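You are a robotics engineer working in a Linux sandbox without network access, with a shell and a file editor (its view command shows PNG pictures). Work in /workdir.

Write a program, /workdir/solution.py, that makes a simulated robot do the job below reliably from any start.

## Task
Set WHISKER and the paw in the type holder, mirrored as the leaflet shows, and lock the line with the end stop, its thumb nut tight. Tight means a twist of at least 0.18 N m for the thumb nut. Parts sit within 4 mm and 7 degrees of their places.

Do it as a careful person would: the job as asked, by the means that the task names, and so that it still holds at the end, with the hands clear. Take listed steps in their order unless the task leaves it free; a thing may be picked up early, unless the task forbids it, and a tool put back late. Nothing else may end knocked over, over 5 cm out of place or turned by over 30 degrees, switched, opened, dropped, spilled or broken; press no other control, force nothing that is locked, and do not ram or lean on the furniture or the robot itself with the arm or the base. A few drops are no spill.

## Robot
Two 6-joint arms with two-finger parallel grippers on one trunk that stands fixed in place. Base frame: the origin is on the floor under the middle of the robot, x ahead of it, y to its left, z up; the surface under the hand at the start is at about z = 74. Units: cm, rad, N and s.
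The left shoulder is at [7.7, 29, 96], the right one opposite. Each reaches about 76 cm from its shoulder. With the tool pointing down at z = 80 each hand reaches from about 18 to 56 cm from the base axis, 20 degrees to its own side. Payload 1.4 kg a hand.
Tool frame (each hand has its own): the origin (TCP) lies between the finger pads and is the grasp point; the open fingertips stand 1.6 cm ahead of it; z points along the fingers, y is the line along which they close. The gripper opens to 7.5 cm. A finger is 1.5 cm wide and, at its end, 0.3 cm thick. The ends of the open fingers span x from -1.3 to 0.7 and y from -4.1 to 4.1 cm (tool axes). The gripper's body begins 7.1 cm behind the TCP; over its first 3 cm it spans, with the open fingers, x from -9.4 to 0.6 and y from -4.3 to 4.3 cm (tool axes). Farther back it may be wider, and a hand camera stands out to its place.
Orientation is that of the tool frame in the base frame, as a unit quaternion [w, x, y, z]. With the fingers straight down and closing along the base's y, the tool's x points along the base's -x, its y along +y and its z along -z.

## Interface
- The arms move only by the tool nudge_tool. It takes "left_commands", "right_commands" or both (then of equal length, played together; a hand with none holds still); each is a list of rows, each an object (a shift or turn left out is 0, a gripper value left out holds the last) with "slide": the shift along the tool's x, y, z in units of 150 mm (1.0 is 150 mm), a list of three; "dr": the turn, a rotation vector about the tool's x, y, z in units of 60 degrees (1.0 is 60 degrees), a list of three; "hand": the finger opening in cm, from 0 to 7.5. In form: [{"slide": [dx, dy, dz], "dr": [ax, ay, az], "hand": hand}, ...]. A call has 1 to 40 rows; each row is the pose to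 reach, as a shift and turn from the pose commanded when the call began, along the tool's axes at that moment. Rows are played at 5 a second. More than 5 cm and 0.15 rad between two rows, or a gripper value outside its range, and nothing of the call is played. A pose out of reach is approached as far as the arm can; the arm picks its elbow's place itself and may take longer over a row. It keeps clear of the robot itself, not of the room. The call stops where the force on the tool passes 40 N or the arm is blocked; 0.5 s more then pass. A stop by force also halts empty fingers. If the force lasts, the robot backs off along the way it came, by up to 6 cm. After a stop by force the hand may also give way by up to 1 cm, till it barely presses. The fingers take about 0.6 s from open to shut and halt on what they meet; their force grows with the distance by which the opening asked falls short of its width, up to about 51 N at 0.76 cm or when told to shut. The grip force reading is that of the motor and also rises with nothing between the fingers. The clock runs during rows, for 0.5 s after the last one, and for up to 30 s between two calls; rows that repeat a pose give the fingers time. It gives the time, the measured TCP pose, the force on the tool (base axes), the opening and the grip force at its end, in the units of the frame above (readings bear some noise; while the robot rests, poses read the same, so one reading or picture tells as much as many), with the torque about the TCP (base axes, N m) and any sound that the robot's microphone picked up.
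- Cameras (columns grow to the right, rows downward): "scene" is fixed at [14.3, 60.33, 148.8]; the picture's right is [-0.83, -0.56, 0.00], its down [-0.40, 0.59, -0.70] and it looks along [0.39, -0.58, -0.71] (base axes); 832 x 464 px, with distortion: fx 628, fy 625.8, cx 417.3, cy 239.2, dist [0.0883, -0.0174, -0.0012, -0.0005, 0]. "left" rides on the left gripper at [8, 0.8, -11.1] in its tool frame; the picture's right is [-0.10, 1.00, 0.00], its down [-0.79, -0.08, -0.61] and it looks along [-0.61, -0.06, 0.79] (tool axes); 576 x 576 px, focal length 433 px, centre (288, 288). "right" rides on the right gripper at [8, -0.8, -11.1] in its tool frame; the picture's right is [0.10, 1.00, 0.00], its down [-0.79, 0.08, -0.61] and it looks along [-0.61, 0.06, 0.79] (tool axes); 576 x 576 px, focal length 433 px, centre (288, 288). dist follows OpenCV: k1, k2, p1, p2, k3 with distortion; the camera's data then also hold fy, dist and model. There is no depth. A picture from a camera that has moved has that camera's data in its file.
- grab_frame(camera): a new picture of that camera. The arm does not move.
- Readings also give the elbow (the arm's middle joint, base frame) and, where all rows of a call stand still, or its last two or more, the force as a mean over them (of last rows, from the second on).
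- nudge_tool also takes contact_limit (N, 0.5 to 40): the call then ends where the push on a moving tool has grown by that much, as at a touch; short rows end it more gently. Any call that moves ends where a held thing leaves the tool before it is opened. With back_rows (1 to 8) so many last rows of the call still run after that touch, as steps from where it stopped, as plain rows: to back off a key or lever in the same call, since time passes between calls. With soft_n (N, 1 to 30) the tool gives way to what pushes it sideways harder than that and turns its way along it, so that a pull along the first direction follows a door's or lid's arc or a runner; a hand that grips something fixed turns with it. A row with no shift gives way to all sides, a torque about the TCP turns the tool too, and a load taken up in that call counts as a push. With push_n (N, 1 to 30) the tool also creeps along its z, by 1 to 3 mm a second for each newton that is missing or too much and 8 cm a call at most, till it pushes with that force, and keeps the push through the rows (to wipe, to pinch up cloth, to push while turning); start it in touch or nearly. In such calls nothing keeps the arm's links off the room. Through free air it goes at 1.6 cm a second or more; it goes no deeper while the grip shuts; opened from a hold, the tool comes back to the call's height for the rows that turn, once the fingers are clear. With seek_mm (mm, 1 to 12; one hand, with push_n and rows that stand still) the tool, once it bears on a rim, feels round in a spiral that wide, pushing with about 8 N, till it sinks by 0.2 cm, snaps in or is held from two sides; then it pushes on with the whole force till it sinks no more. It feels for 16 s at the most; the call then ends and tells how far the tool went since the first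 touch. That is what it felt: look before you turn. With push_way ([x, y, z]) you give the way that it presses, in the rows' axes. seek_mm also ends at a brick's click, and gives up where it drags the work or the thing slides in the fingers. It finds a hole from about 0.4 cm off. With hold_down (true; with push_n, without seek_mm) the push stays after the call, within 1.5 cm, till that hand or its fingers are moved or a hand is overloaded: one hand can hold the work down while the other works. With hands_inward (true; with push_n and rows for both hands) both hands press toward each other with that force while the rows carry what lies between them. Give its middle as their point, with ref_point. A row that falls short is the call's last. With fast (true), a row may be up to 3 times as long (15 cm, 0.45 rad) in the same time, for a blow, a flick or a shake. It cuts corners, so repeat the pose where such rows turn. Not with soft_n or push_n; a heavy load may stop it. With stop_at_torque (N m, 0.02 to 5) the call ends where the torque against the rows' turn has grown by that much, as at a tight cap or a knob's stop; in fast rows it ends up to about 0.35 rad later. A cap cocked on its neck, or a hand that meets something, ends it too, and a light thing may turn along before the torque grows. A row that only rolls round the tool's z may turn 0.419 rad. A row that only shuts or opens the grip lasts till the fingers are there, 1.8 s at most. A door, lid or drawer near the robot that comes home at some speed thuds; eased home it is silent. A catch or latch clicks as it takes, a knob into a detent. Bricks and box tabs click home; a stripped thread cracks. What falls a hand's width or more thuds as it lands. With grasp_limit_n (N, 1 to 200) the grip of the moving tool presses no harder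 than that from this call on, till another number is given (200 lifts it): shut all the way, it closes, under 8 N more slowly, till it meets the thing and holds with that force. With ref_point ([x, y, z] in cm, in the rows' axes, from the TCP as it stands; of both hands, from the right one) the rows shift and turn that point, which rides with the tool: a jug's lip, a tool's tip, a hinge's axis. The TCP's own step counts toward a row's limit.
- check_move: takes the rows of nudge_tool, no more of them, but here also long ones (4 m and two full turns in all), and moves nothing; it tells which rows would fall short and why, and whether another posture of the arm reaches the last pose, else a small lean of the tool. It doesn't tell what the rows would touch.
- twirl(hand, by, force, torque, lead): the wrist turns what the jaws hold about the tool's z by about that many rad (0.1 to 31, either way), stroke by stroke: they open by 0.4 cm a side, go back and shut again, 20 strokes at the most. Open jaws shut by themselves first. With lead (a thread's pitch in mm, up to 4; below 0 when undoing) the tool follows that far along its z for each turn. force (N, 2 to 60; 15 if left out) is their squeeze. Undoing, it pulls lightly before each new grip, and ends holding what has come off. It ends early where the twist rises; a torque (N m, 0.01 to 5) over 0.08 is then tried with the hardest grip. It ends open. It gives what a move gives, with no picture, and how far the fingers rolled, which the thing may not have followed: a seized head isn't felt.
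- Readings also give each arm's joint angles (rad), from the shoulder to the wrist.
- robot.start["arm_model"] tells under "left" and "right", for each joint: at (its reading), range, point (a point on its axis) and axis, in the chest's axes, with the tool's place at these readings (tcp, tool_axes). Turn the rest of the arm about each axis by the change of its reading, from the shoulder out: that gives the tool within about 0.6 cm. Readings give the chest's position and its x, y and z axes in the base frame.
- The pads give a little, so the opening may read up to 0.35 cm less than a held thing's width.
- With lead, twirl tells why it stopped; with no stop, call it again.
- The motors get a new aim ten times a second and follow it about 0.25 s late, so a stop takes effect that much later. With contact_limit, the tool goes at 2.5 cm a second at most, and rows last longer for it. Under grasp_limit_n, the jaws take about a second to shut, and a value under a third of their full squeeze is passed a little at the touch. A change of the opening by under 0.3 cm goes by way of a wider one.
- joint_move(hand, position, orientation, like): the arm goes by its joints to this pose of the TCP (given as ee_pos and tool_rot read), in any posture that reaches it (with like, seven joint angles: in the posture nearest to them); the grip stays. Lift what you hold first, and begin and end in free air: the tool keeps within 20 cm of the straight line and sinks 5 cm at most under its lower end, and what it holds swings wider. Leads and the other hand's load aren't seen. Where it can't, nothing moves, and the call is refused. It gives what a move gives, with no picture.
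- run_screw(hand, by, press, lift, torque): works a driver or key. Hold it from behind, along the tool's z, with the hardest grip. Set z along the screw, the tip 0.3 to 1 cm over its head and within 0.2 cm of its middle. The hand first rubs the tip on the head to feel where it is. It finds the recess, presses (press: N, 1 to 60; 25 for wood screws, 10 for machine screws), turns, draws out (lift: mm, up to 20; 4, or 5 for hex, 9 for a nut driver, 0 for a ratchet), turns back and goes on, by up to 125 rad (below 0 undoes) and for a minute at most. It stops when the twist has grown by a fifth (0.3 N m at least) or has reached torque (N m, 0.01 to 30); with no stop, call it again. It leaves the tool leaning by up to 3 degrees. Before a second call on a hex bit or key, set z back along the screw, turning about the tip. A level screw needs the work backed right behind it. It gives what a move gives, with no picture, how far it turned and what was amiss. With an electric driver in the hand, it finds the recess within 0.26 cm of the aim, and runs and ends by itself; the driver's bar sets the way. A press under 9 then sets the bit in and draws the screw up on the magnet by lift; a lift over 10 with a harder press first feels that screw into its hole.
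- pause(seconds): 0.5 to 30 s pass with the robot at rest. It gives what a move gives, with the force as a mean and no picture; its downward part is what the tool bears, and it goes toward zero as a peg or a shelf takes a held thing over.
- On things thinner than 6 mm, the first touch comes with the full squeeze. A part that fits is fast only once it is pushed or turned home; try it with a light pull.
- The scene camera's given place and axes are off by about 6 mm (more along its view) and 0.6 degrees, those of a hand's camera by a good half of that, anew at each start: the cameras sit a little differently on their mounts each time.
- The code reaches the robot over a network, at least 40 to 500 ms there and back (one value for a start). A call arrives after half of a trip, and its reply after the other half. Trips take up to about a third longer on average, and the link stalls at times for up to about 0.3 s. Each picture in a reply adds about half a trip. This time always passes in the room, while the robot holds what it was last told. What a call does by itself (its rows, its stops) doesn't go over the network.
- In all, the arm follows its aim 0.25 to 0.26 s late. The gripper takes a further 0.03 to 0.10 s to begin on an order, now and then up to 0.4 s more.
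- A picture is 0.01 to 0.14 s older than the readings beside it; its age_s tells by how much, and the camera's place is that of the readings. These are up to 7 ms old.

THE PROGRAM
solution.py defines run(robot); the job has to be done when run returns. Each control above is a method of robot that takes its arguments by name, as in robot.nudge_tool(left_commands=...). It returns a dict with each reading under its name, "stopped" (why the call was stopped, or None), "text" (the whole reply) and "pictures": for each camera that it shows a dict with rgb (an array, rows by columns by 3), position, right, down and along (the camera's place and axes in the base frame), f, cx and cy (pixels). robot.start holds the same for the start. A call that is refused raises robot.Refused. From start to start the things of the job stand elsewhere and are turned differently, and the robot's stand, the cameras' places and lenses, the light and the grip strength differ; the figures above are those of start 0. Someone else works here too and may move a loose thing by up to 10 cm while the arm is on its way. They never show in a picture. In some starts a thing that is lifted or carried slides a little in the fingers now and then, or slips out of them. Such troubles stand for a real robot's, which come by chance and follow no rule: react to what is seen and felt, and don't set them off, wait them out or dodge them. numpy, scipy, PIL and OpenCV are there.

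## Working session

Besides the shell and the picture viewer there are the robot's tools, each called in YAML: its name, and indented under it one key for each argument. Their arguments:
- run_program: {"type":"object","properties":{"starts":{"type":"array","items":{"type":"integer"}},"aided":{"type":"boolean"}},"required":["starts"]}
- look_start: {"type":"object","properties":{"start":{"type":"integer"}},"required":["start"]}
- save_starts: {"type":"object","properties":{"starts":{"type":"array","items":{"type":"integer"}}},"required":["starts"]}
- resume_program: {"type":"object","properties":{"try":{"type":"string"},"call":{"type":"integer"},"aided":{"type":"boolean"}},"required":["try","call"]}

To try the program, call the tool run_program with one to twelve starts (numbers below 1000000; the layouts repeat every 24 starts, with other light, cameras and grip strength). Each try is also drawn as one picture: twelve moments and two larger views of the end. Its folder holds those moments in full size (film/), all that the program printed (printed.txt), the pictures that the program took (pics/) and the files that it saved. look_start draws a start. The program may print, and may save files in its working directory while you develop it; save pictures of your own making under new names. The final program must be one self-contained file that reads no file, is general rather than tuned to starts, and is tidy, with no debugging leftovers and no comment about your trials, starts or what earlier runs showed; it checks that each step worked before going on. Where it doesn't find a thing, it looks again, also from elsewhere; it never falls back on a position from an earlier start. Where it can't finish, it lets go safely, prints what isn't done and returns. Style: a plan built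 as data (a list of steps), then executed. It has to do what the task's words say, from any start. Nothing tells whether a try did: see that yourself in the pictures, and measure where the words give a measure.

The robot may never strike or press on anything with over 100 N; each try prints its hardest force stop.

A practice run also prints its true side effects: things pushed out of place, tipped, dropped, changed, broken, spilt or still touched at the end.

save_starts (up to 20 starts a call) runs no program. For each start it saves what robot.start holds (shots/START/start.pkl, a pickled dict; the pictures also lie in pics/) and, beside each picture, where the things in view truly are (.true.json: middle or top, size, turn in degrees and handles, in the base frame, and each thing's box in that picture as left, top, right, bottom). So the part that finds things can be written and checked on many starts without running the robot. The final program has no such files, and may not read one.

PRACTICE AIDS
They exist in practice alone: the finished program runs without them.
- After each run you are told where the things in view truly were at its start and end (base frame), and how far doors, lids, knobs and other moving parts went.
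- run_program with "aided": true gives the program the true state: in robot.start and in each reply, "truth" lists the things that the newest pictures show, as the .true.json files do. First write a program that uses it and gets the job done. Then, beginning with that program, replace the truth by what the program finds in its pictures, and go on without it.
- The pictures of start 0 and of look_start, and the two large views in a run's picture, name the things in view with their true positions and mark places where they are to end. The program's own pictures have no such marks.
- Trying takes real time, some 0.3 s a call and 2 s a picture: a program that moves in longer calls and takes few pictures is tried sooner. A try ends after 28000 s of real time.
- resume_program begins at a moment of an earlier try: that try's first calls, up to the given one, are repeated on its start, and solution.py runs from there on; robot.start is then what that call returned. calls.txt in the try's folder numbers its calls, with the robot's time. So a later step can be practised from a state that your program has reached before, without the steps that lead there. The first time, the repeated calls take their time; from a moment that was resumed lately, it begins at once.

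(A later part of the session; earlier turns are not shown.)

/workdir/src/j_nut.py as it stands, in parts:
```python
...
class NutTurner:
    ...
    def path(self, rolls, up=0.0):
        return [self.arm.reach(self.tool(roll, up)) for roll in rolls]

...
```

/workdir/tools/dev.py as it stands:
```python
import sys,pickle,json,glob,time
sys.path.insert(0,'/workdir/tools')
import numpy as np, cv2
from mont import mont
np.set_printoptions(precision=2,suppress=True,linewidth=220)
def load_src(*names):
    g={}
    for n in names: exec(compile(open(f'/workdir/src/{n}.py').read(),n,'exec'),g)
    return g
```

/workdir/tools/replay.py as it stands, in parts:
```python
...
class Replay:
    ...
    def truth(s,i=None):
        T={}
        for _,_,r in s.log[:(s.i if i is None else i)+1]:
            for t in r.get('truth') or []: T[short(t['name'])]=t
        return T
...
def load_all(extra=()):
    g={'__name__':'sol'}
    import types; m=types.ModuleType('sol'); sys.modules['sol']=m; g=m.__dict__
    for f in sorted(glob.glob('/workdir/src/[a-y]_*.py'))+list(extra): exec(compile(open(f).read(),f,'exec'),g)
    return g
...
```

```bash
cd /workdir; cat src/g_plan.py src/i_tow.py src/j_nut.py
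```

```text
# ---------------------------------------------------------------------------------- choosing moves

LEAD = 1.0
EASY_REACH, TRAIL = 48.0, 16.3


@dataclass(eq=False)
class Grasp:
    """A way to hold a part: the tool's pose in the part's frame, the width between the fingers, how far
    they are askew, whether the part can be set in the holder like that, and how awkward it is."""
    arm: Arm
    pose: np.ndarray
    width: float
    skew: float
    final: bool
    cost: float


def finger_span(pose, top):
    """How far along x a pad in this pose reaches at the least and the most below that height."""
    points = carry(pose, FINGER_POINTS[np.abs(FINGER_POINTS[:, 1]) < 1e-6])
    xs = points[points[:, 2] < top, 0]
    return xs.min(), xs.max()


def pinch(tilt, tips):
    """The tool's pose with its fingertips at this height and the ends of its pads about the z axis."""
    pose = pointing(0, tilt)
    pose = shift(z=tips - carry(pose, FINGER_LINE)[:, 2].min()) @ pose
    return shift(-np.mean(finger_span(pose, tips + 0.65))) @ pose


def grasps(arms, part):
    """The grasps from above. On a type that is to be set, the pads stay behind its leading side. To reach
    far, the hand tilts steeply and comes askew, so that the part turns as the fingers shut."""
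    tips = {"end stop": 0.75, "thumb nut": 0.6}.get(part.name, 1.15)
    skews = (0, -15, 15, -30, 30) if part.alike else (0,)
    ways = [(tilt, 0) for tilt in (0, 15, 30, -15)] + list(itertools.product((42, 50), skews))
    for quarter, (tilt, skew) in itertools.product(range(4 if part.alike else 1), ways):
        length, width = part.size[1::-1] if quarter % 2 else part.size[:2]
        final = quarter % 2 == 0 and (tilt <= 30 if part.alike else tilt == 0)
        pose = pinch(tilt * DEG, tips)
        if part.glyph is not None and final:
            low, high = finger_span(pose, RELIEF)
            pose = shift(min(0, length / 2 - 0.12 - high) if quarter == 0 else max(0, 0.12 - length / 2 - low)) @ pose
        if abs(carry(pose, FINGER_LINE[2:4])[:, 0].mean()) < length / 2 - 0.05:
            back = max(length / 2 - 1.3, 0) * (tilt == 50)
            pose = turn(z=quarter * np.pi / 2) @ shift(-back) @ turn(z=skew * DEG) @ pose
            span = width * np.cos(skew * DEG) + length * np.sin(abs(skew) * DEG)
            cost = (tilt / 20) ** 2 + 0.3 * (tilt < 0) + abs(skew) / 8
            for arm in arms:
                yield Grasp(arm, pose, span, skew * DEG, final, cost)


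def aliases(part, pose):
    """The poses that are the same as this one for a part of that symmetry."""
    count = part.alike or 12
    return [pose @ turn(z=2 * np.pi * k / count) for k in range(count)]


def stretch(q):
    """How awkward a posture is: with a straight elbow the arm is hard to steer."""
    tight = np.maximum(0.35 - np.minimum(q - LOWEST, HIGHEST - q), 0).sum()
    return 3 * tight + 0.15 * abs(q[5]) + (max(1.05 - q[2], 0) / 0.2) ** 2


def spot_of(pose):
    """Where a pose is on the bench, as a complex number."""
    return complex(*pose[:2, 3])


class Planner:
    """Finds out how a part gets into the holder: at once, or by way of a spot where it is gripped anew;
    and how the holder gets to where the arms reach it well."""

    def __init__(self, bench):
        self.bench = bench
        self.rng = np.random.default_rng(0)

    def effort(self, grasp, pose, things, spare):
        """How awkward the grasp is on a part in this pose, with the fingers opened by spare; inf if it won't do."""
        tool = pose @ grasp.pose
        high = grasp.arm.solve(shift(z=TABLE + HOVER - pose[2, 3]) @ tool, 0.09)
        if high is None or grasp.arm.solve(tool, 0.09) is None:
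            return np.inf
        room = self.bench.room(tool, grasp.width + spare, things)
        return np.inf if room < 0.15 else grasp.cost + stretch(high) + 3 * max(0.8 - room, 0)

    def takes(self, part, ways, pose):
        """The grasps that work on the part when it stands loose in this pose, as (effort, grasp, alias)."""
        things = [*self.bench.loose(part), (self.bench.landmark, self.bench.holder)]
        options = [(self.effort(grasp, alias, things, 1.2), grasp, alias)
                   for grasp in ways for alias in aliases(part, pose)]
        return sorted((option for option in options if option[0] < np.inf), key=lambda option: option[0])

    def sets(self, part, ways, holder, things):
        """The grasps with which the part can be set in the holder, as (effort, grasp, place)."""
        places = [part.place] if part.alike else aliases(part, part.place)
        options = [(grasp.cost + max(self.effort(grasp, holder @ shift(-back) @ place, things, 1.0)
                                     for back in (-1.0, LEAD)), grasp, place)
                   for grasp in ways if grasp.final for place in places]
        return sorted((option for option in options if option[0] < np.inf), key=lambda option: option[0])

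    def free_spots(self, part, course):
        """Poses in which the part could be put down on the mat, clear of all else, in random order."""
        things = self.bench.loose(part) + [(HOLDER, pose) for pose in course[::-3] + course[:1]]
        for _ in range(1500):
            x, y = self.rng.uniform(self.bench.mat[::2] + 2, self.bench.mat[1::2] - 2)
            if all(shape.distance(carry(inverse(place), [(x, y, TABLE + 0.5)])) > 2.6 + part.size[0] / 2
                   for shape, place in things):
                yield flat(x, y, self.rng.uniform(-np.pi, np.pi))

    def route(self, part, course=None):
        """The part's next move, as (grasp, pose to take it in, where to put it, whether that is its place).
        With the holder's course given, it is a move out of its way."""
        bench, best, route = self.bench, np.inf, None
        ways = list(grasps(bench.arms, part))
        takes = self.takes(part, ways, part.pose)
        sets = self.sets(part, ways, course[-1], []) if course else self.sets(part, ways, bench.holder, bench.loose(part))
        if not takes or not sets:
            raise Setback(f"no arm can bring the {part.name} to its place")
        for (first, grasp, alias), (last, same, place) in itertools.product(takes, () if course else sets):
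            if grasp is same and first + last < best:
                best, route = first + last, (grasp, alias, place, True)
        firsts = {grasp: (effort, alias) for effort, grasp, alias in takes[:8][::-1]}
        lasts = {grasp: effort for effort, grasp, _ in sets[::-1] if effort < sets[0][0] + 2}
        least = takes[0][0] + sets[0][0] + 4
        for count, spot in enumerate(self.free_spots(part, course or [bench.holder])):
            if best < least + 0.5 + 0.04 * count:
                break
            onward = [effort + lasts[grasp] for effort, grasp, _ in self.takes(part, lasts, spot)]
            for effort, grasp, alias in self.takes(part, firsts, spot) if onward else ():
                total = firsts[grasp][0] + effort + min(onward) + 4 + 0.02 * apart(spot, part.pose)
                if total < best:
                    best, route = total, (grasp, firsts[grasp][1], alias, False)
        if route is None:
            raise Setback(f"there is no room to grip the {part.name} anew")
        print('route',part.name,'%.1f'%best,'n',count,route[0].arm.hand,'tilt %.0f'%(np.arccos(-route[0].pose[2,2])/DEG),'skew %.0f'%(route[0].skew/DEG),'q %.0f'%(np.arctan2(route[0].pose[0,1],route[0].pose[1,1])/DEG),part.pose[:2,3],route[3] or route[2][:2,3]) #D
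        return route

    def resting_spot(self, part, grasp):
        """A handy pose in which to put down a part that is held like this."""
        options = [option for spot in itertools.islice(self.free_spots(part, [self.bench.holder]), 80)
                   for option in self.takes(part, [grasp], spot)[:1]]
        if not options:
            raise Setback(f"there is no room to put the {part.name} down")
        return min(options, key=lambda option: option[0] + 0.05 * apart(option[2], grasp.arm.pose))[2]

    def strain(self, stud, axis):
        """By how many cm the empty places lie beyond easy reach, with the holder's stud there and its x that way."""
        worst = 0
        for part in self.bench.missing:
            place, least = stud + (part.place[0, 3] - STUD_X) * axis, np.inf
            for arm, sign in itertools.product(self.bench.arms, (1, -1)):
                span = place - complex(*arm.shoulder[:2])
                heading = sign * axis if part.alike else span / abs(span)
                wrist = span + WRIST_TO_TCP[0] * heading
                least = np.minimum(least, np.where(np.abs(np.angle(heading / wrist)) < 1.75, np.abs(wrist), np.inf))
            worst = np.maximum(worst, least - EASY_REACH)
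        return worst

    def course(self):
        """If the holder lies too far: the arm that is to tow it by its stud, its poses on the way and the
        parts that stand there. It trails behind like a cart."""
        bench, rng = self.bench, np.random.default_rng(0)
        start, axes = spot_of(bench.holder @ shift(STUD_X)), [np.full(6000, np.exp(1j * yaw_of(bench.holder)))]
        strain = self.strain(start, axes[0][0])
        if strain < 2.5:
            return None
        end, bend = rng.normal(size=(2, 6000, 2)) @ [1, 1j] * rng.uniform(3, 16, 6000)
        t = np.linspace(0, 1, 25)[:, None]
        studs = start + t * end + t * (1 - t) * bend
        for step in np.diff(studs, axis=0):
            axes.append(axes[-1] * np.exp(-1j * (step / axes[-1]).imag / TRAIL))
        axes = np.array(axes)
        middles = studs - STUD_X * axes
        blocked = {}
        for part in bench.missing:
            if part.pose is not None:
                local = (spot_of(part.pose) - middles) / axes
                gap = np.maximum(np.abs(local.real) - 9.7, np.abs(local.imag) - 3.4)
                blocked[part] = gap.min(0) < np.minimum(2.0 + part.size[0] / 2, gap[0] - 0.3)
        corners = middles + axes * np.array([9.7 + 3.4j, 9.7 - 3.4j, -9.7 + 3.4j, -9.7 - 3.4j])[:, None, None]
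        x0, x1, y0, y1 = bench.mat
        off_mat = np.max([x0 - corners.real, corners.real - x1, y0 - corners.imag, corners.imag - y1], axis=(0, 1))
        spans = np.array([np.abs(studs - complex(*arm.shoulder[:2])).max(0) for arm in bench.arms])
        left = self.strain(studs[-1], axes[-1])
        cost = (0.12 * np.abs(np.diff(studs, axis=0)).sum(0) + 2.2 * sum(blocked.values()) + 3 * left
                + 10 * np.maximum(off_mat.max(0) - np.maximum(off_mat[0], 1), 0) + 2 * np.maximum(spans.min(0) - 61, 0))
        k = cost.argmin()
        if left[k] > strain - 1.5:
            return None
        poses = [flat(middle.real, middle.imag, np.angle(axis)) for middle, axis in zip(middles[:, k], axes[:, k])]
        print('course strain %.1f -> %.1f cost %.1f'%(strain,left[k],cost[k]),np.round(studs[[0,12,-1],k],1),'yaw %.0f %.0f'%(yaw_of(poses[0])/DEG,yaw_of(poses[-1])/DEG),'span %.0f'%spans[:,k].min(),[p.name for p in blocked if blocked[p][k]]) #D
        return bench.arms[spans[:, k].argmin()], poses, [part for part in blocked if blocked[part][k]]


# ---------------------------------------------------------------------------------- towing the holder

def tow(bench, arm, course):
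    """Pinch the holder's stud and draw it through these poses."""
    studs = np.array([carry(pose, [STUD_X, 0, 0]) for pose in course])
    way = np.r_[0, np.cumsum(np.linalg.norm(np.diff(studs, axis=0), axis=1))]
    studs = np.array([np.interp(np.linspace(0, way[-1], int(way[-1] / 0.7) + 2), way, c) for c in studs.T]).T

    def tool(stud, tilt):
        return flat(*stud[:2], arm.bearing(stud), stud[2]) @ pinch(tilt * DEG, 2.8)

    def effort(tilt):
        postures = [arm.solve(tool(stud, tilt)) for stud in [studs[0] + [0, 0, 4], *studs[::3], studs[-1] + [0, 0, 6]]]
        return np.inf if any(q is None for q in postures) else (tilt / 25) ** 2 + max(map(stretch, postures))

    tilt = min((0, 15, 25, 35, 42), key=effort)
    bench.travel(arm, shift(z=4) @ tool(studs[0], tilt), OPEN)
    for height in (1.6, 0):
        holder = bench.spot_holder(arm.look())
        if holder is None or apart(holder.pose, course[0]) > 1.5:
            raise Setback("the holder isn't where it was")
        studs += carry(holder.pose, [STUD_X, 0, 0]) - studs[0]
        arm.ease(shift(z=height) @ tool(studs[0], tilt), 3.0, pace=0.8)
    arm.grip(0, 12)
    print('  tow tilt',tilt,'opening',arm.opening,(arm.pose-tool(studs[0],tilt))[:3,3]) #D
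    if abs(arm.opening - 0.55) > 0.3:
        raise Setback("the fingers missed the holder's stud")
    bench.calibration.loosen_holder(5, 0.5, course[-1])
    arm.glide([arm.reach(tool(stud, tilt)) for stud in studs[1:]])
    aim = studs[-1]
    for _ in range(2):
        aim = aim + np.clip(tool(studs[-1], tilt)[:3, 3] - arm.pose[:3, 3], -1.5, 1.5) * [1, 1, 0]
        arm.glide([arm.reach(tool(aim, tilt))])
    print('  towed',arm.opening,(arm.pose-tool(studs[-1],tilt))[:3,3]) #D
    arm.ease(arm.pose, free=False)
    arm.grip(3.0)
    bench.rise(arm, 5)
    arm.grip(OPEN)
    bench.find_holder()
    print('  holder off plan',to_vector(inverse(course[-1])@bench.holder)[[0,1,5]]) #D


# ---------------------------------------------------------------------------------- turning the nut

THREAD, PITCH = 0.6, 0.1
ROLL = 1.85
TWIST_AIM, TWIST_LEAST = 0.34, 0.27


class NutTurner:
    """Runs the nut down its stud with a light grip, in which it slips when it is home, and tightens it
    with the hardest one, pressing the holder down so that it doesn't turn along."""

    def __init__(self, bench, part):
        self.bench, self.part = bench, part
        self.turned = 0.0
        self.arm = self.nut = self.home = self.rolls = None

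    def tool(self, roll, up=0.0):
        x, y, z = self.nut
        return flat(x, y, self.arm.bearing(self.nut) + roll, z + up) @ shift(z=0.75 + TIP) @ pointing(0, 0)

    def path(self, rolls, up=0.0):
        return [self.arm.reach(self.tool(roll, up)) for roll in rolls]

    def begin(self):
        """Bring the nearer hand over the nut and find the longest stroke that it can make there."""
        bench = self.bench
        holder = bench.find_holder()
        self.home = self.nut = (holder.pose @ bench.fitted[self.part])[:3, 3]
        self.arm = bench.nearest_arm(self.nut)
        rolls = np.linspace(ROLL, -ROLL, 26)
        labels, count = ndimage.label([self.arm.solve(self.tool(roll, 3), 0.12) is not None for roll in rolls])
        if count == 0:
            raise Setback("no arm can turn the thumb nut")
        self.rolls = rolls[labels == np.bincount(labels[labels > 0]).argmax()]
        bench.travel(self.arm, self.tool(self.rolls[0], 3.5), OPEN)
        self.see(1.5)
        self.home = self.nut
        self.arm.ease(self.tool(self.rolls[0], 2), 4.6, pace=0.8)

    def see(self, radius):
        view = self.arm.look()
        fit = fit_part(view, self.part, view.scan(self.part.shape, [shift(*self.nut)], around(radius)), known=True)
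        print('  nut %.2f'%fit.support,fit.pose[:3,3]-self.nut,fit.pose[:3,3]-self.home,TRUTH('thumb nut','type holder')) #D
        if fit.support < 0.55:
            raise Setback("the thumb nut isn't where it was")
        self.nut = fit.pose[:3, 3]

    def grip(self, force):
        self.arm.grip(0, force)
        if abs(self.arm.opening - self.part.size[0]) > 0.3:
            raise Setback("the fingers missed the thumb nut")

    def spin(self):
        """One light stroke. It draws the holder back to where it was, as it creeps under the strokes."""
        self.grip(12)
        self.nut = self.nut + np.clip(self.home - self.nut, -0.4, 0.4) * [1, 1, 0]
        self.arm.glide(self.path(self.rolls))
        self.nut = np.r_[self.arm.pose[:2, 3], self.nut[2]]
        self.turned += self.rolls[0] - self.rolls[-1]
        height = max(THREAD - PITCH * self.turned / (2 * np.pi), 0)
        self.bench.fitted[self.part] = shift(z=height) @ self.part.place
        self.arm.grip(4.6)
        self.arm.glide(self.path(self.rolls[-1:], 1) + self.path(np.linspace(*self.rolls[[-1, 0]], 15), 2), vigour=1.6)

    def tighten(self):
        """Turn on with the hardest grip while the nut resists. Gives the greatest twist."""
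        arm, twists = self.arm, []
        self.grip(200)
        arm.glide([arm.pressing(arm.reach(self.tool(self.rolls[0])), force) for force in (4, 8, 12)])
        for q in self.path(self.rolls[1:9]):
            arm.glide([arm.pressing(q, 12)])
            twists.append(STIFFNESS[5] * abs(arm.aim[5] - arm.joints[5]))
            print('    twist %.2f'%twists[-1],arm.reading[arm.hand+'_wrist_torque'],arm.reading[arm.hand+'_wrist_force'],arm.opening) #D
            if twists[-1] > TWIST_AIM or len(twists) > 1 and twists[-1] < 0.15:
                break
        arm.relax()
        return max(twists)

    def screw_home(self):
        self.begin()
        while self.turned < 2 * np.pi * (THREAD / PITCH + 4):
            self.see(0.6)
            self.arm.ease(self.tool(self.rolls[0]))
            if self.turned > 2 * np.pi * (THREAD / PITCH - 0.5) and self.tighten() > TWIST_LEAST:
                self.bench.fitted[self.part] = self.part.place
                self.arm.grip(4.6)
                self.bench.rise(self.arm, 5)
                return
            self.spin()
        self.turned -= 4 * np.pi
        raise Setback("the thumb nut doesn't get tight")
```

```bash
cd /workdir; cat src/k_job.py src/z_dev.py; cat tools/build.py
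```

```text
# ---------------------------------------------------------------------------------- the job

TRIES = 6


class Job:
    """The steps of the job, and how to get back to a safe state when one goes wrong."""

    def __init__(self, robot):
        self.bench = Bench(robot)
        self.planner = Planner(self.bench)
        self.turner = NutTurner(self.bench, self.bench.parts["thumb nut"])
        self.hold = None
        self.done = set() #D

    def survey(self):
        if self.bench.mat is None:
            self.bench.get_to_know()
        for part in self.bench.missing:
            self.bench.search(part)

    def move(self, part, course=None):
        """Pick the part up and bring it over its place (True), or else put it down where it is handier."""
        if self.hold is not None and self.hold.part is part and self.hold.left_on_holder:
            goal, final = self.hold.place, True
        else:
            grasp, part.pose, goal, final = self.planner.route(part, course)
            self.hold = Hold(self.bench, part, grasp)
        self.hold.pick()
        if final:
            self.hold.approach(goal)
        else:
            self.hold.put(goal)
        return final

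    def fetch(self, name):
        """Bring the holder within easy reach, and the part over its place in it."""
        bench, part = self.bench, self.bench.parts[name]
        for _ in range(12):
            SNAP(self,'fetch '+name) #D
            for other in bench.missing:
                bench.search(other)
            plan = None if self.hold is not None and self.hold.left_on_holder else self.planner.course()
            if plan is None:
                if self.move(part):
                    return self.hold
            elif plan[2]:
                self.move(plan[2][0], plan[1])
            else:
                tow(bench, *plan[:2])
        raise Setback(f"the {name} couldn't be brought to its place")

    def set_type(self, name):
        """Lower the type into the channel a little behind the line, and slide it up to it."""
        fitted = self.bench.fitted
        hold = self.fetch(name)
        start = min([0] + [(place - part.place)[0, 3] for part, place in fitted.items()]) - LEAD
        hold.line_up([start, 0, 3.0], 0.35)
        hold.enter(start, RAIL_TOP, [0.25, 0.12, 0.3])
        hold.seat(start)
        for beyond in (0.7, 1.3, 1.9):
            if hold.held is None:
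                hold.take()
                hold.see_holder()
            hold.push(beyond + 0.08 * len(fitted))
            hold.let_go()
            gap = max(hold.check_set(), 0)
            if gap < (0.2 if name == "paw" else 0.4):
                break
        if gap > (0.4 if name == "paw" else 1.0):
            raise Setback(f"the {name} doesn't close up to the line")
        fitted[hold.part] = shift(-gap) @ hold.part.place
        for part, place in fitted.items():
            place[0, 3] = max(place[0, 3], part.place[0, 3] - gap)

    def set_on_stud(self, name, height):
        hold = self.fetch(name)
        hold.line_up([0, 0, STUD_TOP + 1.7 - hold.place[2, 3]], 0.35)
        hold.enter(0, STUD_TOP, [0.2, 0.2, 0.3])
        hold.seat(0, height)
        hold.let_go()
        if abs(hold.check_set(height)) > 0.35:
            raise Setback(f"the {name} isn't on the stud")
        self.bench.fitted[hold.part] = shift(z=height) @ hold.part.place

    def tighten(self):
        self.turner.screw_home()

    def inspect(self):
        bench = self.bench
        bench.active.grip(OPEN)
        holder = bench.find_holder()
        for part in bench.parts.values():
            fit = bench.measure(bench.last_view, holder, part, [shift(x) @ part.place for x in (0, -0.3)])
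            off = to_vector(inverse(holder.pose @ part.place) @ fit.pose)
            print('  END',part.name,'%.2f'%fit.support,off[:3],off[3:]/DEG) #D
            if fit.support < 0.35 or np.abs(off[:3]).max() > 0.4 or np.abs(off[3:]).max() > 7 * DEG:
                raise Setback(f"the {part.name} doesn't show in its place")

    def empty_hand(self):
        """Raise the working hand clear, and put down what it holds."""
        bench, hold, arm = self.bench, self.hold, self.bench.active
        if arm is None:
            return
        if hold is not None and hold.held is not None and not hold.gripping:
            hold.part.lose(hold.pose)
            hold.held = None
        holding = hold is not None and hold.gripping
        arm.relax()
        if not holding:
            arm.grip(min(arm.opening + 1.2, OPEN))
        bench.rise(arm, max(TABLE + HOVER + 3 - arm.pose[2, 3], 0))
        if not holding:
            arm.grip(OPEN)
        if bench.mat is not None:
            bench.find_holder(arm if holding else None)
        if holding:
            hold.put(self.planner.resting_spot(hold.part, hold.grasp), look=False)

    def attempt(self, step):
        """Do a step of the plan, starting afresh after each setback. False if it can't be done."""
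        what, action, *details = step
        if what in self.done: return True #D
        failed = False
        for _ in range(TRIES):
            SNAP(self,what) #D
            try:
                if failed:
                    self.empty_hand()
                action(self, *details)
                self.done.add(what) #D
                return True
            except Exception as trouble:
                print(f"{what}: {trouble}")
                print('SETBACK' if isinstance(trouble,Setback) else _tb.format_exc()[-900:]) #D
                failed = True
        return False

    def leave(self, failed):
        """Take the hands away, empty."""
        for action in [self.empty_hand] * 2 * failed + [lambda arm=arm: self.bench.park(arm) for arm in self.bench.arms]:
            try:
                action()
            except Exception as trouble:
                print(f"leaving the bench: {trouble}")


PLAN = [("look the bench over", Job.survey),
        *[(f"set the {name} type", Job.set_type, name) for name in FACES],
        ("set the end stop over the stud", Job.set_on_stud, "end stop", 0.0),
        ("put the thumb nut on the stud", Job.set_on_stud, "thumb nut", THREAD),
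        ("tighten the thumb nut", Job.tighten),
        ("check the line", Job.inspect)]


def run(robot):
    job = Job(robot)
    undone = list(itertools.dropwhile(job.attempt, PLAN))
    job.leave(bool(undone))
    for what, *_ in undone:
        print("not done:", what)
    if not undone:
        print("done: the line is set and locked")


import pickle as _pickle, traceback as _tb
class _Rec:
    def __init__(s, robot):
        s._r = robot; s.start = robot.start; s.Refused = robot.Refused; s.log = [('start', {}, s._slim(robot.start))]
    @staticmethod
    def _slim(r):
        r = dict(r)
        if 'pictures' in r: r['pictures'] = {c: {k: v for k, v in p.items() if k != 'rgb'} for c, p in r['pictures'].items()}
        return r
    def __getattr__(s, name):
        def f(**kw):
            try: r = getattr(s._r, name)(**kw)
            except s.Refused as e:
                s.log.append((name, kw, {'refused': str(e)})); raise
            s.log.append((name, kw, s._slim(r)))
            if r.get('stopped') or 'out of reach' in r.get('text', ''):
                print('   !!', len(s.log) - 1, r.get('stopped'), [x for x in r['text'].split('\n') if not x.startswith(('left_', 'right_', 'chest', 't:'))])
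            return r
        return f
def TRUE(part, off):
    try: log = _rec.log
    except NameError: return ''
    T = {}
    for _, _, r in log[-3:]:
        for t in r.get('truth') or []: T[t['name']] = t
    n = part.name if part.glyph is None else f'brass {part.name.lower()} type'
    if n not in T or 'type holder' not in T: return ''
    h, t = T['type holder'], T[n]
    p = carry(inverse(flat(*h['centre'][:2], h['yaw'] * DEG) @ part.place), t['centre']) - [0, 0, (RELIEF if part.glyph is not None else part.size[2]) / 2]
    return f'| err {off[:3] - p}'
class _P(_pickle.Pickler):
    def persistent_id(s, o):
        if o is _rec: return 'robot'
        if o is HOLDER: return 'HOLDER'
        if isinstance(o, type) and globals().get(o.__name__) is o: return o.__name__
        if isinstance(o, dict) and 'rgb' in o: return 'none'
class _U(_pickle.Unpickler):
    def persistent_load(s, k): return _rec if k == 'robot' else None if k == 'none' else globals()[k]
_snaps = {}
def SNAP(job, label=''):
    import io
    try: n = len(_rec.log) - 1 + (RESUME[1] if RESUME else 0)
    except NameError: return
    b = io.BytesIO(); _P(b).dump(job); _snaps[n] = b.getvalue(); print('@%d' % n, label, 't=%.0f' % max(l[2].get('t', 0) for l in _rec.log[-5:]))
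def LOAD():
    import io
    return _U(io.BytesIO(_pickle.load(open('/workdir/runs/%s/snaps.pkl' % RESUME[0], 'rb'))[RESUME[1]])).load()
def TRUTH(*names):
    T = {}
    for _, _, r in _rec.log[-3:]:
        for t in r.get('truth') or []: T[t['name']] = t
    return {n: (T[n]['centre'], T[n].get('yaw')) for n in names if n in T}
RESUME = globals().get('RESUME')
if RESUME: Job.__init__ = lambda self, robot: self.__dict__.update(LOAD().__dict__)
_run = run
def run(robot):
    global _rec
    _rec = _Rec(robot)
    np.set_printoptions(precision=2, suppress=True, linewidth=200)
    try: _run(_rec)
    except Exception: print(_tb.format_exc()[-1500:])
    finally: _pickle.dump(_rec.log, open('log.pkl', 'wb')); _pickle.dump(_snaps, open('snaps.pkl', 'wb'))
import sys,glob
# usage: build.py final | build.py dev [extra files]
mode=sys.argv[1]; files=sorted(f for f in glob.glob('/workdir/src/[a-y]_*.py'))
if mode!='final': files+=sys.argv[2:]+['/workdir/src/z_dev.py']
s=''.join(l for f in files for l in open(f) if mode!='final' or not l.rstrip().endswith('#D')); compile(s,'solution','exec'); open('/workdir/solution.py','w').write(s); print(len(s.split('\n')),'lines')
```

```bash
cd /workdir; ls runs/032_start18; cut -c1-230 runs/032_start18/printed.txt | tail -90
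```

```text
calls.txt
film
film.png
log.pkl
pics
printed.txt
snaps.pkl
solution.py
  near E 0.97 1.00 [ 0.08  0.1  -0.09] -0.2 z 73.95
  down [0.2  0.01 0.21] q2 1.11
  down [ 0.11  0.02 -0.06] q2 1.11
   hold 0.93 0.46 [0.03 0.03 0.17] 0.9
  put 0.6 [ 0.12 -0.02  0.06]
  near E 0.93 1.00 [-0.12 -0.14 -0.03] -0.5 z 74.06
@290 fetch E t=551
course strain 3.5 -> 1.4 cost 7.5 [45.1 -4.j  49.5 +7.8j 42.9+21.9j] yaw 57 -4 span 52 []
   no holder 0.82 1.30 0.71
set the E type: the holder isn't where it was
SETBACK
@295 set the E type t=560
@301 fetch E t=565
course strain 3.5 -> 1.5 cost 7.9 [45.3 -4.j  49.7 +7.8j 43.1+22.j ] yaw 58 -2 span 52 []
   no holder 0.82 1.26 0.71
set the E type: the holder isn't where it was
SETBACK
@305 set the E type t=570
@311 fetch E t=577
course strain 3.5 -> 1.5 cost 7.9 [45.3 -4.2j 49.7 +7.7j 43.1+21.8j] yaw 58 -2 span 52 []
   no holder 0.81 1.26 0.70
set the E type: the holder isn't where it was
SETBACK
@315 set the E type t=582
@321 fetch E t=588
course strain 3.5 -> 1.5 cost 7.9 [45.3 -4.2j 49.7 +7.7j 43.1+21.8j] yaw 58 -1 span 52 []
  tow tilt 15 opening 0.55 [ 0.01 -0.04  0.13]
  towed 0.55 [ 0.07 -0.05 -0.06]
   no holder 0.29 1.21 0.60
   no holder 0.29 1.09 0.98
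   no holder 0.28 0.94 0.97
   no holder 0.38 1.21 0.91
   no holder 0.32 1.88 0.90
   no holder 0.46 2.16 0.86
   no holder 0.33 0.95 0.87
set the E type: the holder wasn't found
SETBACK
@349 set the E type t=654
   no holder 0.40 0.24 1.00
   no holder 0.37 0.60 0.54
   no holder 0.37 0.34 0.95
   no holder 0.41 1.20 0.86
   no holder 0.55 0.49 0.47
@365 fetch E t=676
course strain 29.4 -> 0.0 cost 33.2 [79. +30.2j 57.6+25.5j 41. +18.4j] yaw -79 12 span 73 ['R', 'end stop']
route R 29.2 n 271 left tilt 50 skew -30 q 120 [73.83 24.11] [54.5  33.46]
  near R 0.73 0.84 [ 1.53 -0.22 -0.29] 2.9 z 73.71
  near R 0.82 1.00 [-0.34 -0.04  0.12] 0.0 z 73.83
  down [0.01 0.05 0.18] q2 0.84
  skew 1.44 [0.76, 0.65, 0.82, 0.83]
   hold 0.98 0.68 [-0.05  0.17 -0.08] 3.3
  put 0.6 [0.55 0.13 0.21]
  near R 0.85 1.00 [ 0.05  0.28 -0.03] 5.7 z 74.27
@386 fetch E t=713
course strain 29.4 -> 0.0 cost 31.0 [79. +30.2j 57.6+25.5j 41. +18.4j] yaw -79 12 span 73 ['end stop']
route end stop 5.4 n 21 left tilt 0 skew 0 q 90 [47.87 29.27] [45.63  6.23]
  near end stop 0.91 1.00 [1.69 1.82 0.4 ] -10.3 z 74.40
  near end stop 0.96 1.00 [ 0.05 -0.31 -0.1 ] 0.1 z 74.30
  down [ 0.17 -0.04  0.09] q2 1.46
   hold 0.95 0.73 [-0.03  0.    0.07] 2.0
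  put 0.6 [-0.16  0.03  0.46]
  near end stop 0.97 1.00 [-0.14  0.12  0.05] 0.5 z 74.59
@405 fetch E t=752
course strain 29.4 -> 0.0 cost 28.8 [79. +30.2j 57.6+25.5j 41. +18.4j] yaw -79 12 span 73 []
set the E type: the left arm can't reach a pose
SETBACK
@406 set the E type t=753
   no holder 0.48 2.33 1.00
   no holder 0.42 1.19 0.98
   no holder 0.48 1.19 0.63
   no holder 0.35 1.78 0.85
   no holder 0.45 2.05 1.00
set the E type: the holder wasn't found
SETBACK
   no holder 0.47 2.64 1.00
   no holder 0.44 1.00 0.96
   no holder 0.48 1.05 0.64
   no holder 0.48 2.57 1.00
   no holder 0.46 1.21 0.97
   no holder 0.44 1.23 0.62
   no holder 0.42 2.04 0.95
   no holder 0.44 2.53 1.00
leaving the bench: the holder wasn't found
not done: set the E type
not done: set the R type
not done: set the paw type
not done: set the end stop over the stud
not done: put the thumb nut on the stud
not done: tighten the thumb nut
not done: check the line
```

```bash
cd /workdir; cat tools/show.py tools/replay.py tools/ed.py tools/rerun.py
```

```text
# show.py run call[,call..] [crop x0,y0,x1,y1] [k]
import sys; sys.path.insert(0,'/workdir/tools')
from replay import *
from mont import mont
g=load_all(); P=g['make_parts'](); S={n:p.shape for n,p in P.items()}; S['holder']=g['HOLDER']
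R=Replay(sys.argv[1]); f='/tmp/fits_'+os.path.basename(R.dir)+'.pkl'; rec=pickle.load(open(f,'rb')) if os.path.exists(f) else []
x0,y0,x1,y1=map(int,sys.argv[3].split(',')) if len(sys.argv)>3 else (0,0,576,576); k=int(sys.argv[4]) if len(sys.argv)>4 else 1
ims=[]
for c in map(int,sys.argv[2].split(',')):
    while c not in R.files: c+=1
    pic=list(R.reply(c)['pictures'].values())[0]; v=g['View'](pic,np.eye(4))
    last={r['name']:r for r in rec if r['call']==c and r['name'] in S}
    im=draw(v,[(S[n],r['seen'],(0,255,0) if n=='holder' else (255,0,255)) for n,r in last.items()],k)[y0*k:y1*k,x0*k:x1*k].copy()
    cv2.putText(im,str(c)+' '+' '.join('%s %.2f'%(n,r['support']) for n,r in last.items()),(3,14),0,0.45,(0,255,255),1); ims.append(im)
mont(ims,min(len(ims),max(1,2000//ims[0].shape[1])),'/workdir/view/a.png')
from dev import *
import os
class Diverged(BaseException): pass
class Replay:
    class Refused(Exception): pass
    def __init__(s,run):
        s.dir=run if os.path.isdir(run) else sorted(glob.glob(f'/workdir/runs/*{run}'))[-1]
        s.log=pickle.load(open(s.dir+'/log.pkl','rb')); s.i=0
        F=sorted((f for f in glob.glob(s.dir+'/pics/*.png') if not os.path.basename(f).startswith('000')),key=lambda f:int(os.path.basename(f).split('_')[0]))
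        s.files=dict(zip([i for i,l in enumerate(s.log) if l[0]=='grab_frame'],F)); s.start=s.reply(0)
    def reply(s,i):
        r=dict(s.log[i][2])
        if r.get('pictures'):
            r['pictures']={c:dict(p,rgb=cv2.imread(s.files[i] if i else f'{s.dir}/pics/000_{c}.png')[:,:,::-1].copy()) for c,p in r['pictures'].items()}
        return r
    def truth(s,i=None):
        T={}
        for _,_,r in s.log[:(s.i if i is None else i)+1]:
            for t in r.get('truth') or []: T[short(t['name'])]=t
        return T
    def __getattr__(s,name):
        def f(**kw):
            s.i+=1
            if s.i>=len(s.log) or s.log[s.i][0]!=name: raise Diverged(f'call {s.i} {name}')
            r=s.reply(s.i)
            if 'refused' in r: raise s.Refused(r['refused'])
            return r
        return f
def short(n):
    if n.startswith('brass') and n.endswith(' type'): n=n.split()[1]; return n if n=='paw' else n.upper()
    return n
def load_all(extra=()):
    g={'__name__':'sol'}
    import types; m=types.ModuleType('sol'); sys.modules['sol']=m; g=m.__dict__
    for f in sorted(glob.glob('/workdir/src/[a-y]_*.py'))+list(extra): exec(compile(open(f).read(),f,'exec'),g)
    return g
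def draw(v,items,k=1):
    im=np.clip(v.rgb[:,:,::-1]*(0.7+0.3*v.free[:,:,None]),0,255).astype(np.uint8); im=cv2.resize(im,None,fx=k,fy=k,interpolation=cv2.INTER_CUBIC)
    for shape,pose,*col in items:
        C=np.linalg.inv(pose)@v.pose; i=shape.seen_from(C[:3,3]); P=shape.points[i]@pose[:3,:3].T+pose[:3,3]
        for u,w in (v.pixels(P)+0.5)*k-0.5:
            if 0<=u<im.shape[1]-1 and 0<=w<im.shape[0]-1: im[int(round(w)):int(round(w))+2,int(round(u)):int(round(u))+2]=col[0] if col else (0,255,0)
    return im
def sub(f,a,b,n=1):
    f='/workdir/src/'+f if '/' not in f else f
    s=open(f).read(); assert a in s,(f,a); open(f,'w').write(s.replace(a,b) if n==0 else s.replace(a,b,n))
# replays a run with its own solution.py; records every fit -> /tmp/fits_<run>.pkl
import sys; sys.path.insert(0,'/workdir/tools')
from replay import *
import types,io,contextlib
R=Replay(sys.argv[1]); m=types.ModuleType('sol'); sys.modules['sol']=m; g=m.__dict__
os.chdir('/tmp'); exec(compile(open(R.dir+'/solution.py').read(),'solution.py','exec'),g)
names={}; mp=g['make_parts']
def make():
    P=mp(); names.update({id(p.shape):n for n,p in P.items()}); return P
g['make_parts']=make; names[id(g['HOLDER'])]='holder'
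rec=[]; fit0=g['View'].fit; look0=g['Arm'].look
def look(s):
    v=look0(s); v.call=R.i; return v
def fit(s,shape,pose,*a,**k):
    f=fit0(s,shape,pose,*a,**k); C=np.linalg.inv(s.pose)
    rec.append(dict(call=getattr(s,'call',None),name=names.get(id(shape),'holder' if len(shape.planes)>4 else '?'),cam=s.pose.copy(),guess=C@pose,seen=C@f.pose,support=f.support,shown=f.shown,cov=f.cov,eye=s.arm.eye,opening=s.arm.opening,hand=s.arm.hand)); return f
g['View'].fit=fit; g['Arm'].look=look
with contextlib.redirect_stdout(io.StringIO()) as out:
    try: g['run'](R)
    except Diverged as e: print('diverged',e)
print(out.getvalue()[-300:],R.i,len(R.log))
pickle.dump(rec,open('/tmp/fits_'+os.path.basename(R.dir)+'.pkl','wb'))
```

```bash
cd /workdir; sed -n 318,345p runs/032_start18/calls.txt | cut -c1-150; python3 - <<'E'
import sys; sys.path.insert(0,'tools')
from replay import *
np.set_printoptions(precision=2,suppress=True,linewidth=200)
R=Replay('032_start18')
for i in range(320,340):
    n,kw,r=R.log[i]
    T=R.truth(i)
    h=T.get('type holder')
    print(i,n,{k:(len(v) if isinstance(v,list) else v) for k,v in kw.items()},np.array(r.get('left_ee_pos')),r.get('left_grip_width'),np.array(r.get('right_ee_pos')),r.get('right_grip_width'),np.array(r.get('right_wrist_force')),h and (h['centre'],h['yaw']), [x for x in r['text'].split('\n') if not x.startswith(('left_', 'right_', 'chest', 't:'))])
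E
```

```text
318 585.2 s nudge_tool
319 586.6 s nudge_tool
320 588.0 s nudge_tool
321 588.1 s grab_frame
322 589.8 s nudge_tool
323 589.9 s grab_frame
324 593.3 s nudge_tool
325 593.4 s grab_frame
326 596.4 s nudge_tool
327 599.1 s nudge_tool
328 608.4 s nudge_tool
329 610.9 s nudge_tool
330 613.4 s nudge_tool
331 615.8 s nudge_tool
332 618.1 s nudge_tool
333 623.7 s nudge_tool
334 624.7 s nudge_tool
335 631.2 s nudge_tool
336 633.5 s nudge_tool
337 633.6 s grab_frame
338 636.9 s nudge_tool
339 637.0 s grab_frame
340 641.8 s nudge_tool
341 641.9 s grab_frame
342 645.2 s nudge_tool
343 645.3 s grab_frame
344 648.8 s nudge_tool
345 648.9 s grab_frame
320 nudge_tool {'left_commands': 4, 'fast': False} [47.97  2.94 87.1 ] 7.49 [ 22.37 -40.27  97.87] 7.49 [0.2 0.6 0.4] ([49.3, 2.5, 76.0], 58.0) ["left joints allow a turn about the tool's z of: [2.094, -2.094]"]
321 grab_frame {'camera': 'left'} None None None None None ([49.3, 2.5, 76.0], 58.0) ['taken']
322 nudge_tool {'left_commands': 4, 'fast': False} [44.73 -3.64 82.93] 7.49 [ 22.37 -40.27  97.87] 7.49 [ 1.3 -0.7  0.2] ([49.3, 2.5, 76.0], 58.0) ["left joints allow a turn about the tool's z of: [2.094, -2.094]"]
323 grab_frame {'camera': 'left'} None None None None None ([49.3, 2.5, 76.0], 58.0) ['taken']
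324 nudge_tool {'left_commands': 13, 'fast': True} [45.11 -4.43 80.02] 3.0 [ 22.37 -40.27  97.87] 7.49 [ 0.2 -0.6  0.2] ([49.3, 2.5, 76.0], 58.0) ["left joints allow a turn about the tool's z of: [2.094, -2.094]"]
325 grab_frame {'camera': 'left'} None None None None None ([49.3, 2.5, 76.0], 58.0) ['taken']
326 nudge_tool {'left_commands': 11, 'fast': True} [45.38 -4.56 78.14] 3.0 [ 22.37 -40.27  97.87] 7.49 [-0.3  1.2  0.1] ([49.3, 2.5, 76.0], 58.0) ["left joints allow a turn about the tool's z of: [2.094, -2.094]"]
327 nudge_tool {'left_commands': 1, 'fast': False, 'grasp_limit_n': 12} [45.38 -4.57 78.14] 0.55 [ 22.37 -40.27  97.87] 7.49 [-0.1  0.  -0.1] ([49.3, 2.4, 76.0], 58.0) ["left joints allow a turn about the tool's z of: [2.094, -2.094]"]
328 nudge_tool {'left_commands': 40, 'fast': True} [44.87 18.56 77.32] 0.55 [ 22.37 -40.27  97.87] 7.49 [-0.1 -0.1 -0.5] ([52.0, 18.9, 76.0], 2.0) ["left joints allow a turn about the tool's z of: [2.094, -2.094]"]
329 nudge_tool {'left_commands': 10, 'fast': True} [44.4  21.   77.42] 0.55 [ 22.37 -40.27  97.87] 7.49 [-0.5  0.4  0.4] ([51.5, 20.2, 76.0], -7.0) ["left joints allow a turn about the tool's z of: [2.094, -2.094]"]
330 nudge_tool {'left_commands': 9, 'fast': True} [43.66 21.65 77.44] 0.55 [ 22.37 -40.27  97.87] 7.49 [ 0.2 -1.2 -0.3] ([50.8, 20.6, 76.0], -9.0) ["left joints allow a turn about the tool's z of: [2.094, -2.094]"]
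331 nudge_tool {'left_commands': 9, 'fast': True} [43.33 21.45 77.48] 0.55 [ 22.37 -40.27  97.87] 7.49 [ 0.9 -0.2  0.5] ([50.5, 20.6, 76.0], -8.0) ["left joints allow a turn about the tool's z of: [2.094, -2.094]"]
332 nudge_tool {'left_commands': 9, 'fast': True} [43.41 21.46 77.45] 0.55 [ 22.37 -40.27  97.87] 7.49 [ 0.4  0.  -0.8] ([50.5, 20.6, 76.0], -8.0) ["left joints allow a turn about the tool's z of: [2.094, -2.094]"]
333 nudge_tool {'left_commands': 1, 'fast': False, 'grasp_limit_n': 200} [43.41 21.48 77.45] 1.33 [ 22.37 -40.27  97.87] 7.49 [0.5 0.1 0. ] ([50.5, 20.6, 76.0], -8.0) ["left joints allow a turn about the tool's z of: [2.094, -2.094]"]
334 nudge_tool {'left_commands': 2, 'fast': False} [44.14 21.36 81.09] 1.33 [ 22.37 -40.27  97.87] 7.49 [0.2 0.4 0.1] ([51.1, 20.4, 77.9], -8.0) ["left joints allow a turn about the tool's z of: [2.094, -2.094]"]
335 nudge_tool {'left_commands': 1, 'fast': False, 'grasp_limit_n': 200} [44.06 21.39 81.02] 1.33 [ 22.37 -40.27  97.87] 7.49 [-0.6  0.3 -0.2] ([51.0, 20.5, 77.9], -8.0) ["left joints allow a turn about the tool's z of: [2.094, -2.094]"]
336 nudge_tool {'left_commands': 5, 'fast': False} [48.2  21.1  87.66] 1.33 [ 22.37 -40.27  97.87] 7.49 [ 0.4 -0.7 -0.6] ([53.6, 20.1, 81.5], -8.0) ["left joints allow a turn about the tool's z of: [2.094, -2.094]"]
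337 grab_frame {'camera': 'left'} None None None None None ([53.6, 20.1, 81.5], -8.0) ['taken']
338 nudge_tool {'left_commands': 8, 'fast': False} [48.87 19.95 87.6 ] 1.33 [ 22.37 -40.27  97.87] 7.49 [-0.4 -1.   0.2] ([53.7, 22.8, 81.5], 30.0) ["left joints allow a turn about the tool's z of: [2.793, -1.222]"]
339 grab_frame {'camera': 'left'} None None None None None ([53.7, 22.8, 81.5], 30.0) ['taken']
```

View /workdir/runs/032_start18/film.png

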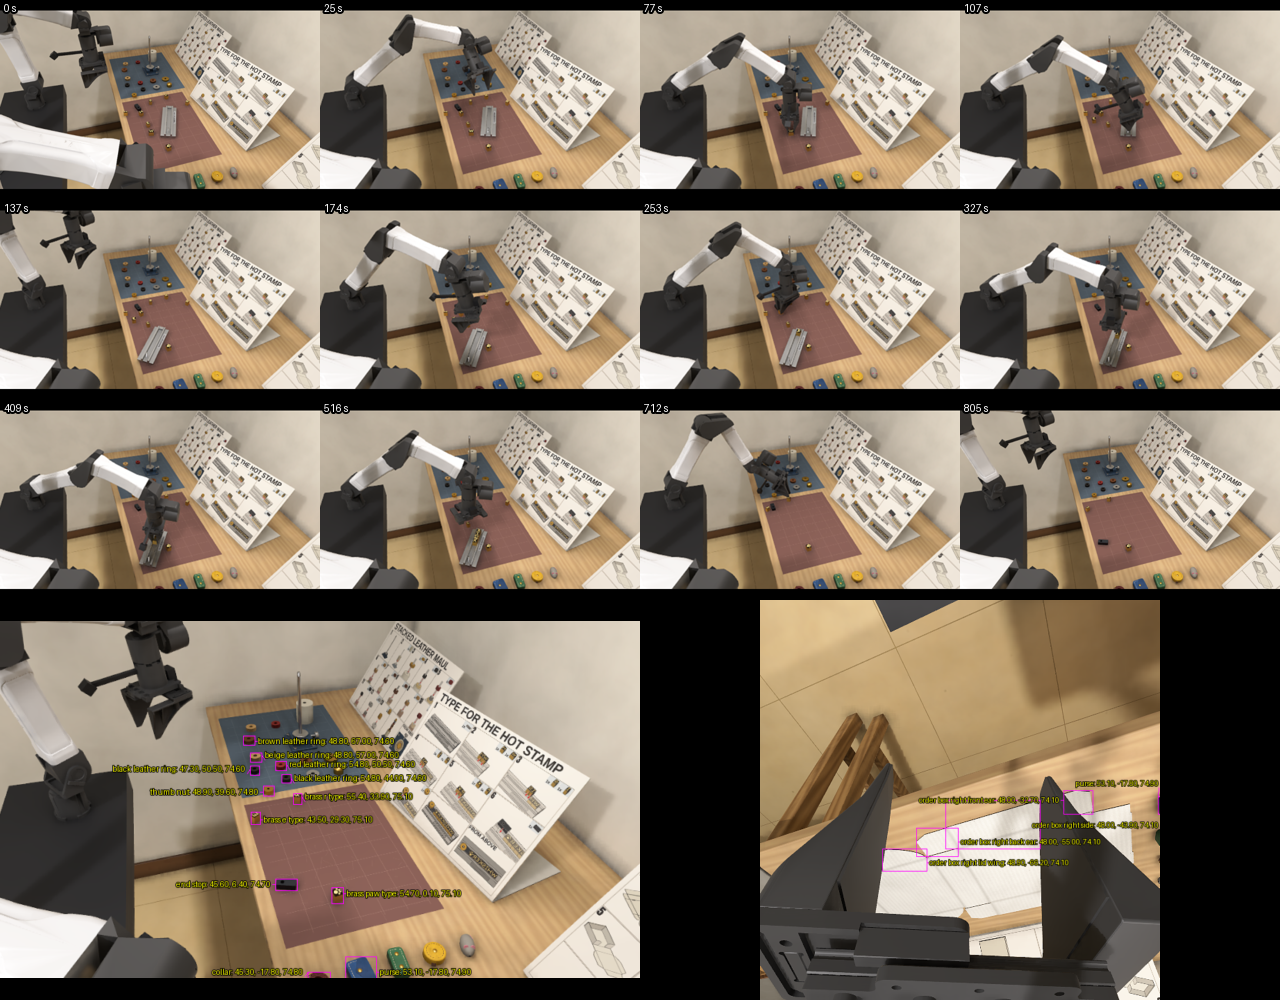

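```bash
cd /workdir; cat > tools/calls.py <<'E'
# calls.py run first last : per-call summary with the tracked command offset
import sys; sys.path.insert(0,'/workdir/tools')
from replay import *
np.set_printoptions(precision=2,suppress=True,linewidth=220)
g=load_all(); R=Replay(sys.argv[1]); a,b=int(sys.argv[2]),int(sys.argv[3]); names=sys.argv[4:]
for i in range(a,b+1):
    n,kw,r=R.log[i]; T=R.truth(i)
    tr=[(k,T[k]['centre'],T[k].get('yaw')) for k in names if k in T]
    if n=='grab_frame': print(i,'pic',*tr); continue
    h='left' if 'left_commands' in kw or kw.get('hand')=='left' else 'right'
    rows=kw.get(h+'_commands',[{}]); last=rows[-1]
    q=g['backward'](h,g['read_pose'](r,h))
    print(i,h[0],len(rows),'F' if kw.get('fast') else ' ',np.array(last.get('slide',[0]*3))*15,last.get('hand') and round(last['hand'],2),'->',np.array(r[h+'_ee_pos']),r[h+'_grip_width'],np.array(r[h+'_wrist_force']),q,*tr,r['stopped'] or '',*[x for x in r['text'].split('\n') if not x.startswith(('left', 'right', 'chest', 't:'))])
E
python3 tools/calls.py 032_start7 278 296 K; grep -n '!!' runs/03*/printed.txt | cut -c1-400
```

```text
278 pic ('K', [41.5, 24.9, 77.0], -7.0)
279 l 11 F [0.   0.11 0.37] None -> [41.17 25.1  77.69] 1.76 [ 0.2 -0.5 -0.9] [0.13 0.7  1.72 0.71 1.56 0.  ] ('K', [41.4, 24.9, 76.7], -7.0) 
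280 pic ('K', [41.4, 24.9, 76.7], -7.0)
281 l 18 F [-2.33  0.06 -0.03] None -> [42.54 24.91 77.69] 1.76 [-4.4  1.  -0.3] [0.13 0.77 1.59 0.8  1.56 0.  ] ('K', [42.7, 24.8, 76.6], -7.0) 
282 pic ('K', [42.7, 24.8, 76.6], -7.0)
283 l 1   [0. 0. 0.] 2.76 -> [42.42 24.9  77.72] 2.75 [-1.1  0.7 -0.5] [0.13 0.77 1.59 0.81 1.56 0.  ] ('K', [42.7, 24.8, 76.3], -7.0) 
284 l 2   [-0.25 -0.15 -0.2 ] None -> [44.13 24.7  78.41] 2.75 [-6.5  0.8  1.1] [0.13 0.79 1.53 0.82 1.56 0.  ] ('K', [42.7, 24.8, 76.3], -7.0) 
285 l 11 F [-1.65 -0.01 -2.55] None -> [45.45 24.46 80.15] 2.75 [-0.5 -0.4  0.1] [0.13 0.8  1.43 0.9  1.56 0.  ] ('K', [42.7, 24.8, 76.3], -7.0) 
286 l 2   [-1.29 -0.11 -3.54] 7.5 -> [46.9  24.14 82.85] 7.49 [-1.  -0.5 -2.4] [0.14 0.8  1.31 1.   1.55 0.  ] ('K', [42.7, 24.8, 76.3], -7.0) 
287 pic ('K', [42.7, 24.8, 76.3], -7.0)
288 l 14 F [3.52 0.13 3.86] 4.2 -> [43.12 24.74 79.71] 4.19 [-2.5  1.  -1.2] [ 0.14  0.73  1.57  0.84  1.56 -0.01] ('K', [42.7, 24.8, 76.3], -7.0) 
289 pic ('K', [42.7, 24.8, 76.3], -7.0)
290 l 14 F [-0.16 -0.09  2.07] 3.0 -> [43.7  24.68 77.86] 3.01 [-0.6 -0.5 -1. ] [ 0.14  0.77  1.57  0.78  1.56 -0.01] ('K', [42.7, 24.8, 76.3], -7.0) 
291 l 13 F [ 0.   -0.01  0.  ] 3.0 -> [43.61 24.62 77.74] 3.01 [-1.9  0.2 -1.1] [ 0.14  0.78  1.58  0.78  1.56 -0.01] ('K', [42.7, 24.8, 76.3], -7.0) 
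292 l 12 F [ 0. -0.  0.] 3.0 -> [43.41 24.6  77.84] 3.01 [-0.5  0.   1. ] [ 0.14  0.77  1.59  0.78  1.56 -0.01] ('K', [42.7, 24.8, 76.3], -7.0) 
293 l 12 F [ 0.    0.01 -0.  ] 3.0 -> [43.54 24.54 77.97] 3.01 [-0.2  0.   0.3] [ 0.14  0.77  1.58  0.78  1.56 -0.01] ('K', [42.7, 24.8, 76.3], -7.0) 
294 l 12 F [ 0.    0.02 -0.  ] 3.0 -> [43.57 24.62 77.81] 3.01 [-2.4 -0.6 -1.3] [ 0.14  0.77  1.58  0.78  1.57 -0.01] ('K', [42.7, 24.8, 76.3], -7.0) 
295 l 12 F [ 0. -0. -0.] 3.0 -> [43.66 24.55 77.79] 3.01 [-1.4 -0.2 -0.7] [ 0.14  0.78  1.57  0.78  1.57 -0.01] ('K', [42.7, 24.8, 76.3], -7.0) 
296 l 1   [0. 0. 0.] 0.0 -> [43.67 24.58 77.79] 1.76 [-0.1  0.4  0.3] [ 0.14  0.78  1.57  0.78  1.57 -0.01] ('K', [42.7, 24.8, 76.4], -7.0) 
runs/032_start22/printed.txt:395:   !! 830 stopped in row 27 (left hand): the held thing left the tool; the commanded pose is now the measured one ["left joints allow a turn about the tool's z of: [0.524, -3.665]", 'stopped in row 27 (left hand): the held thing left the tool; the commanded pose is now the measured one']
runs/032_start22/printed.txt:399:   !! 831 stopped in row 2 (left hand): the held thing left the tool; the commanded pose is now the measured one ["left joints allow a turn about the tool's z of: [0.524, -3.665]", 'stopped in row 2 (left hand): the held thing left the tool; the commanded pose is now the measured one']
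runs/032_start4/printed.txt:252:   !! 522 stopped in row 5 (left hand): the held thing left the tool; the commanded pose is now the measured one ["left joints allow a turn about the tool's z of: [1.92, -2.094]", 'stopped in row 5 (left hand): the held thing left the tool; the commanded pose is now the measured one']
runs/032_start7/printed.txt:86:   !! 189 stopped in row 11 (left hand): the held thing left the tool; the commanded pose is now the measured one ["left joints allow a turn about the tool's z of: [2.618, -1.571]", 'stopped in row 11 (left hand): the held thing left the tool; the commanded pose is now the measured one']
runs/032_start7/printed.txt:136:   !! 283 None ["left hand out of reach, approached as far as the arm can: row 1 (row 1: the arm can't take that pose from this posture; short by 0.0 cm and 0.052 rad)", "left joints allow a turn about the tool's z of: [2.094, -2.094]"]
```

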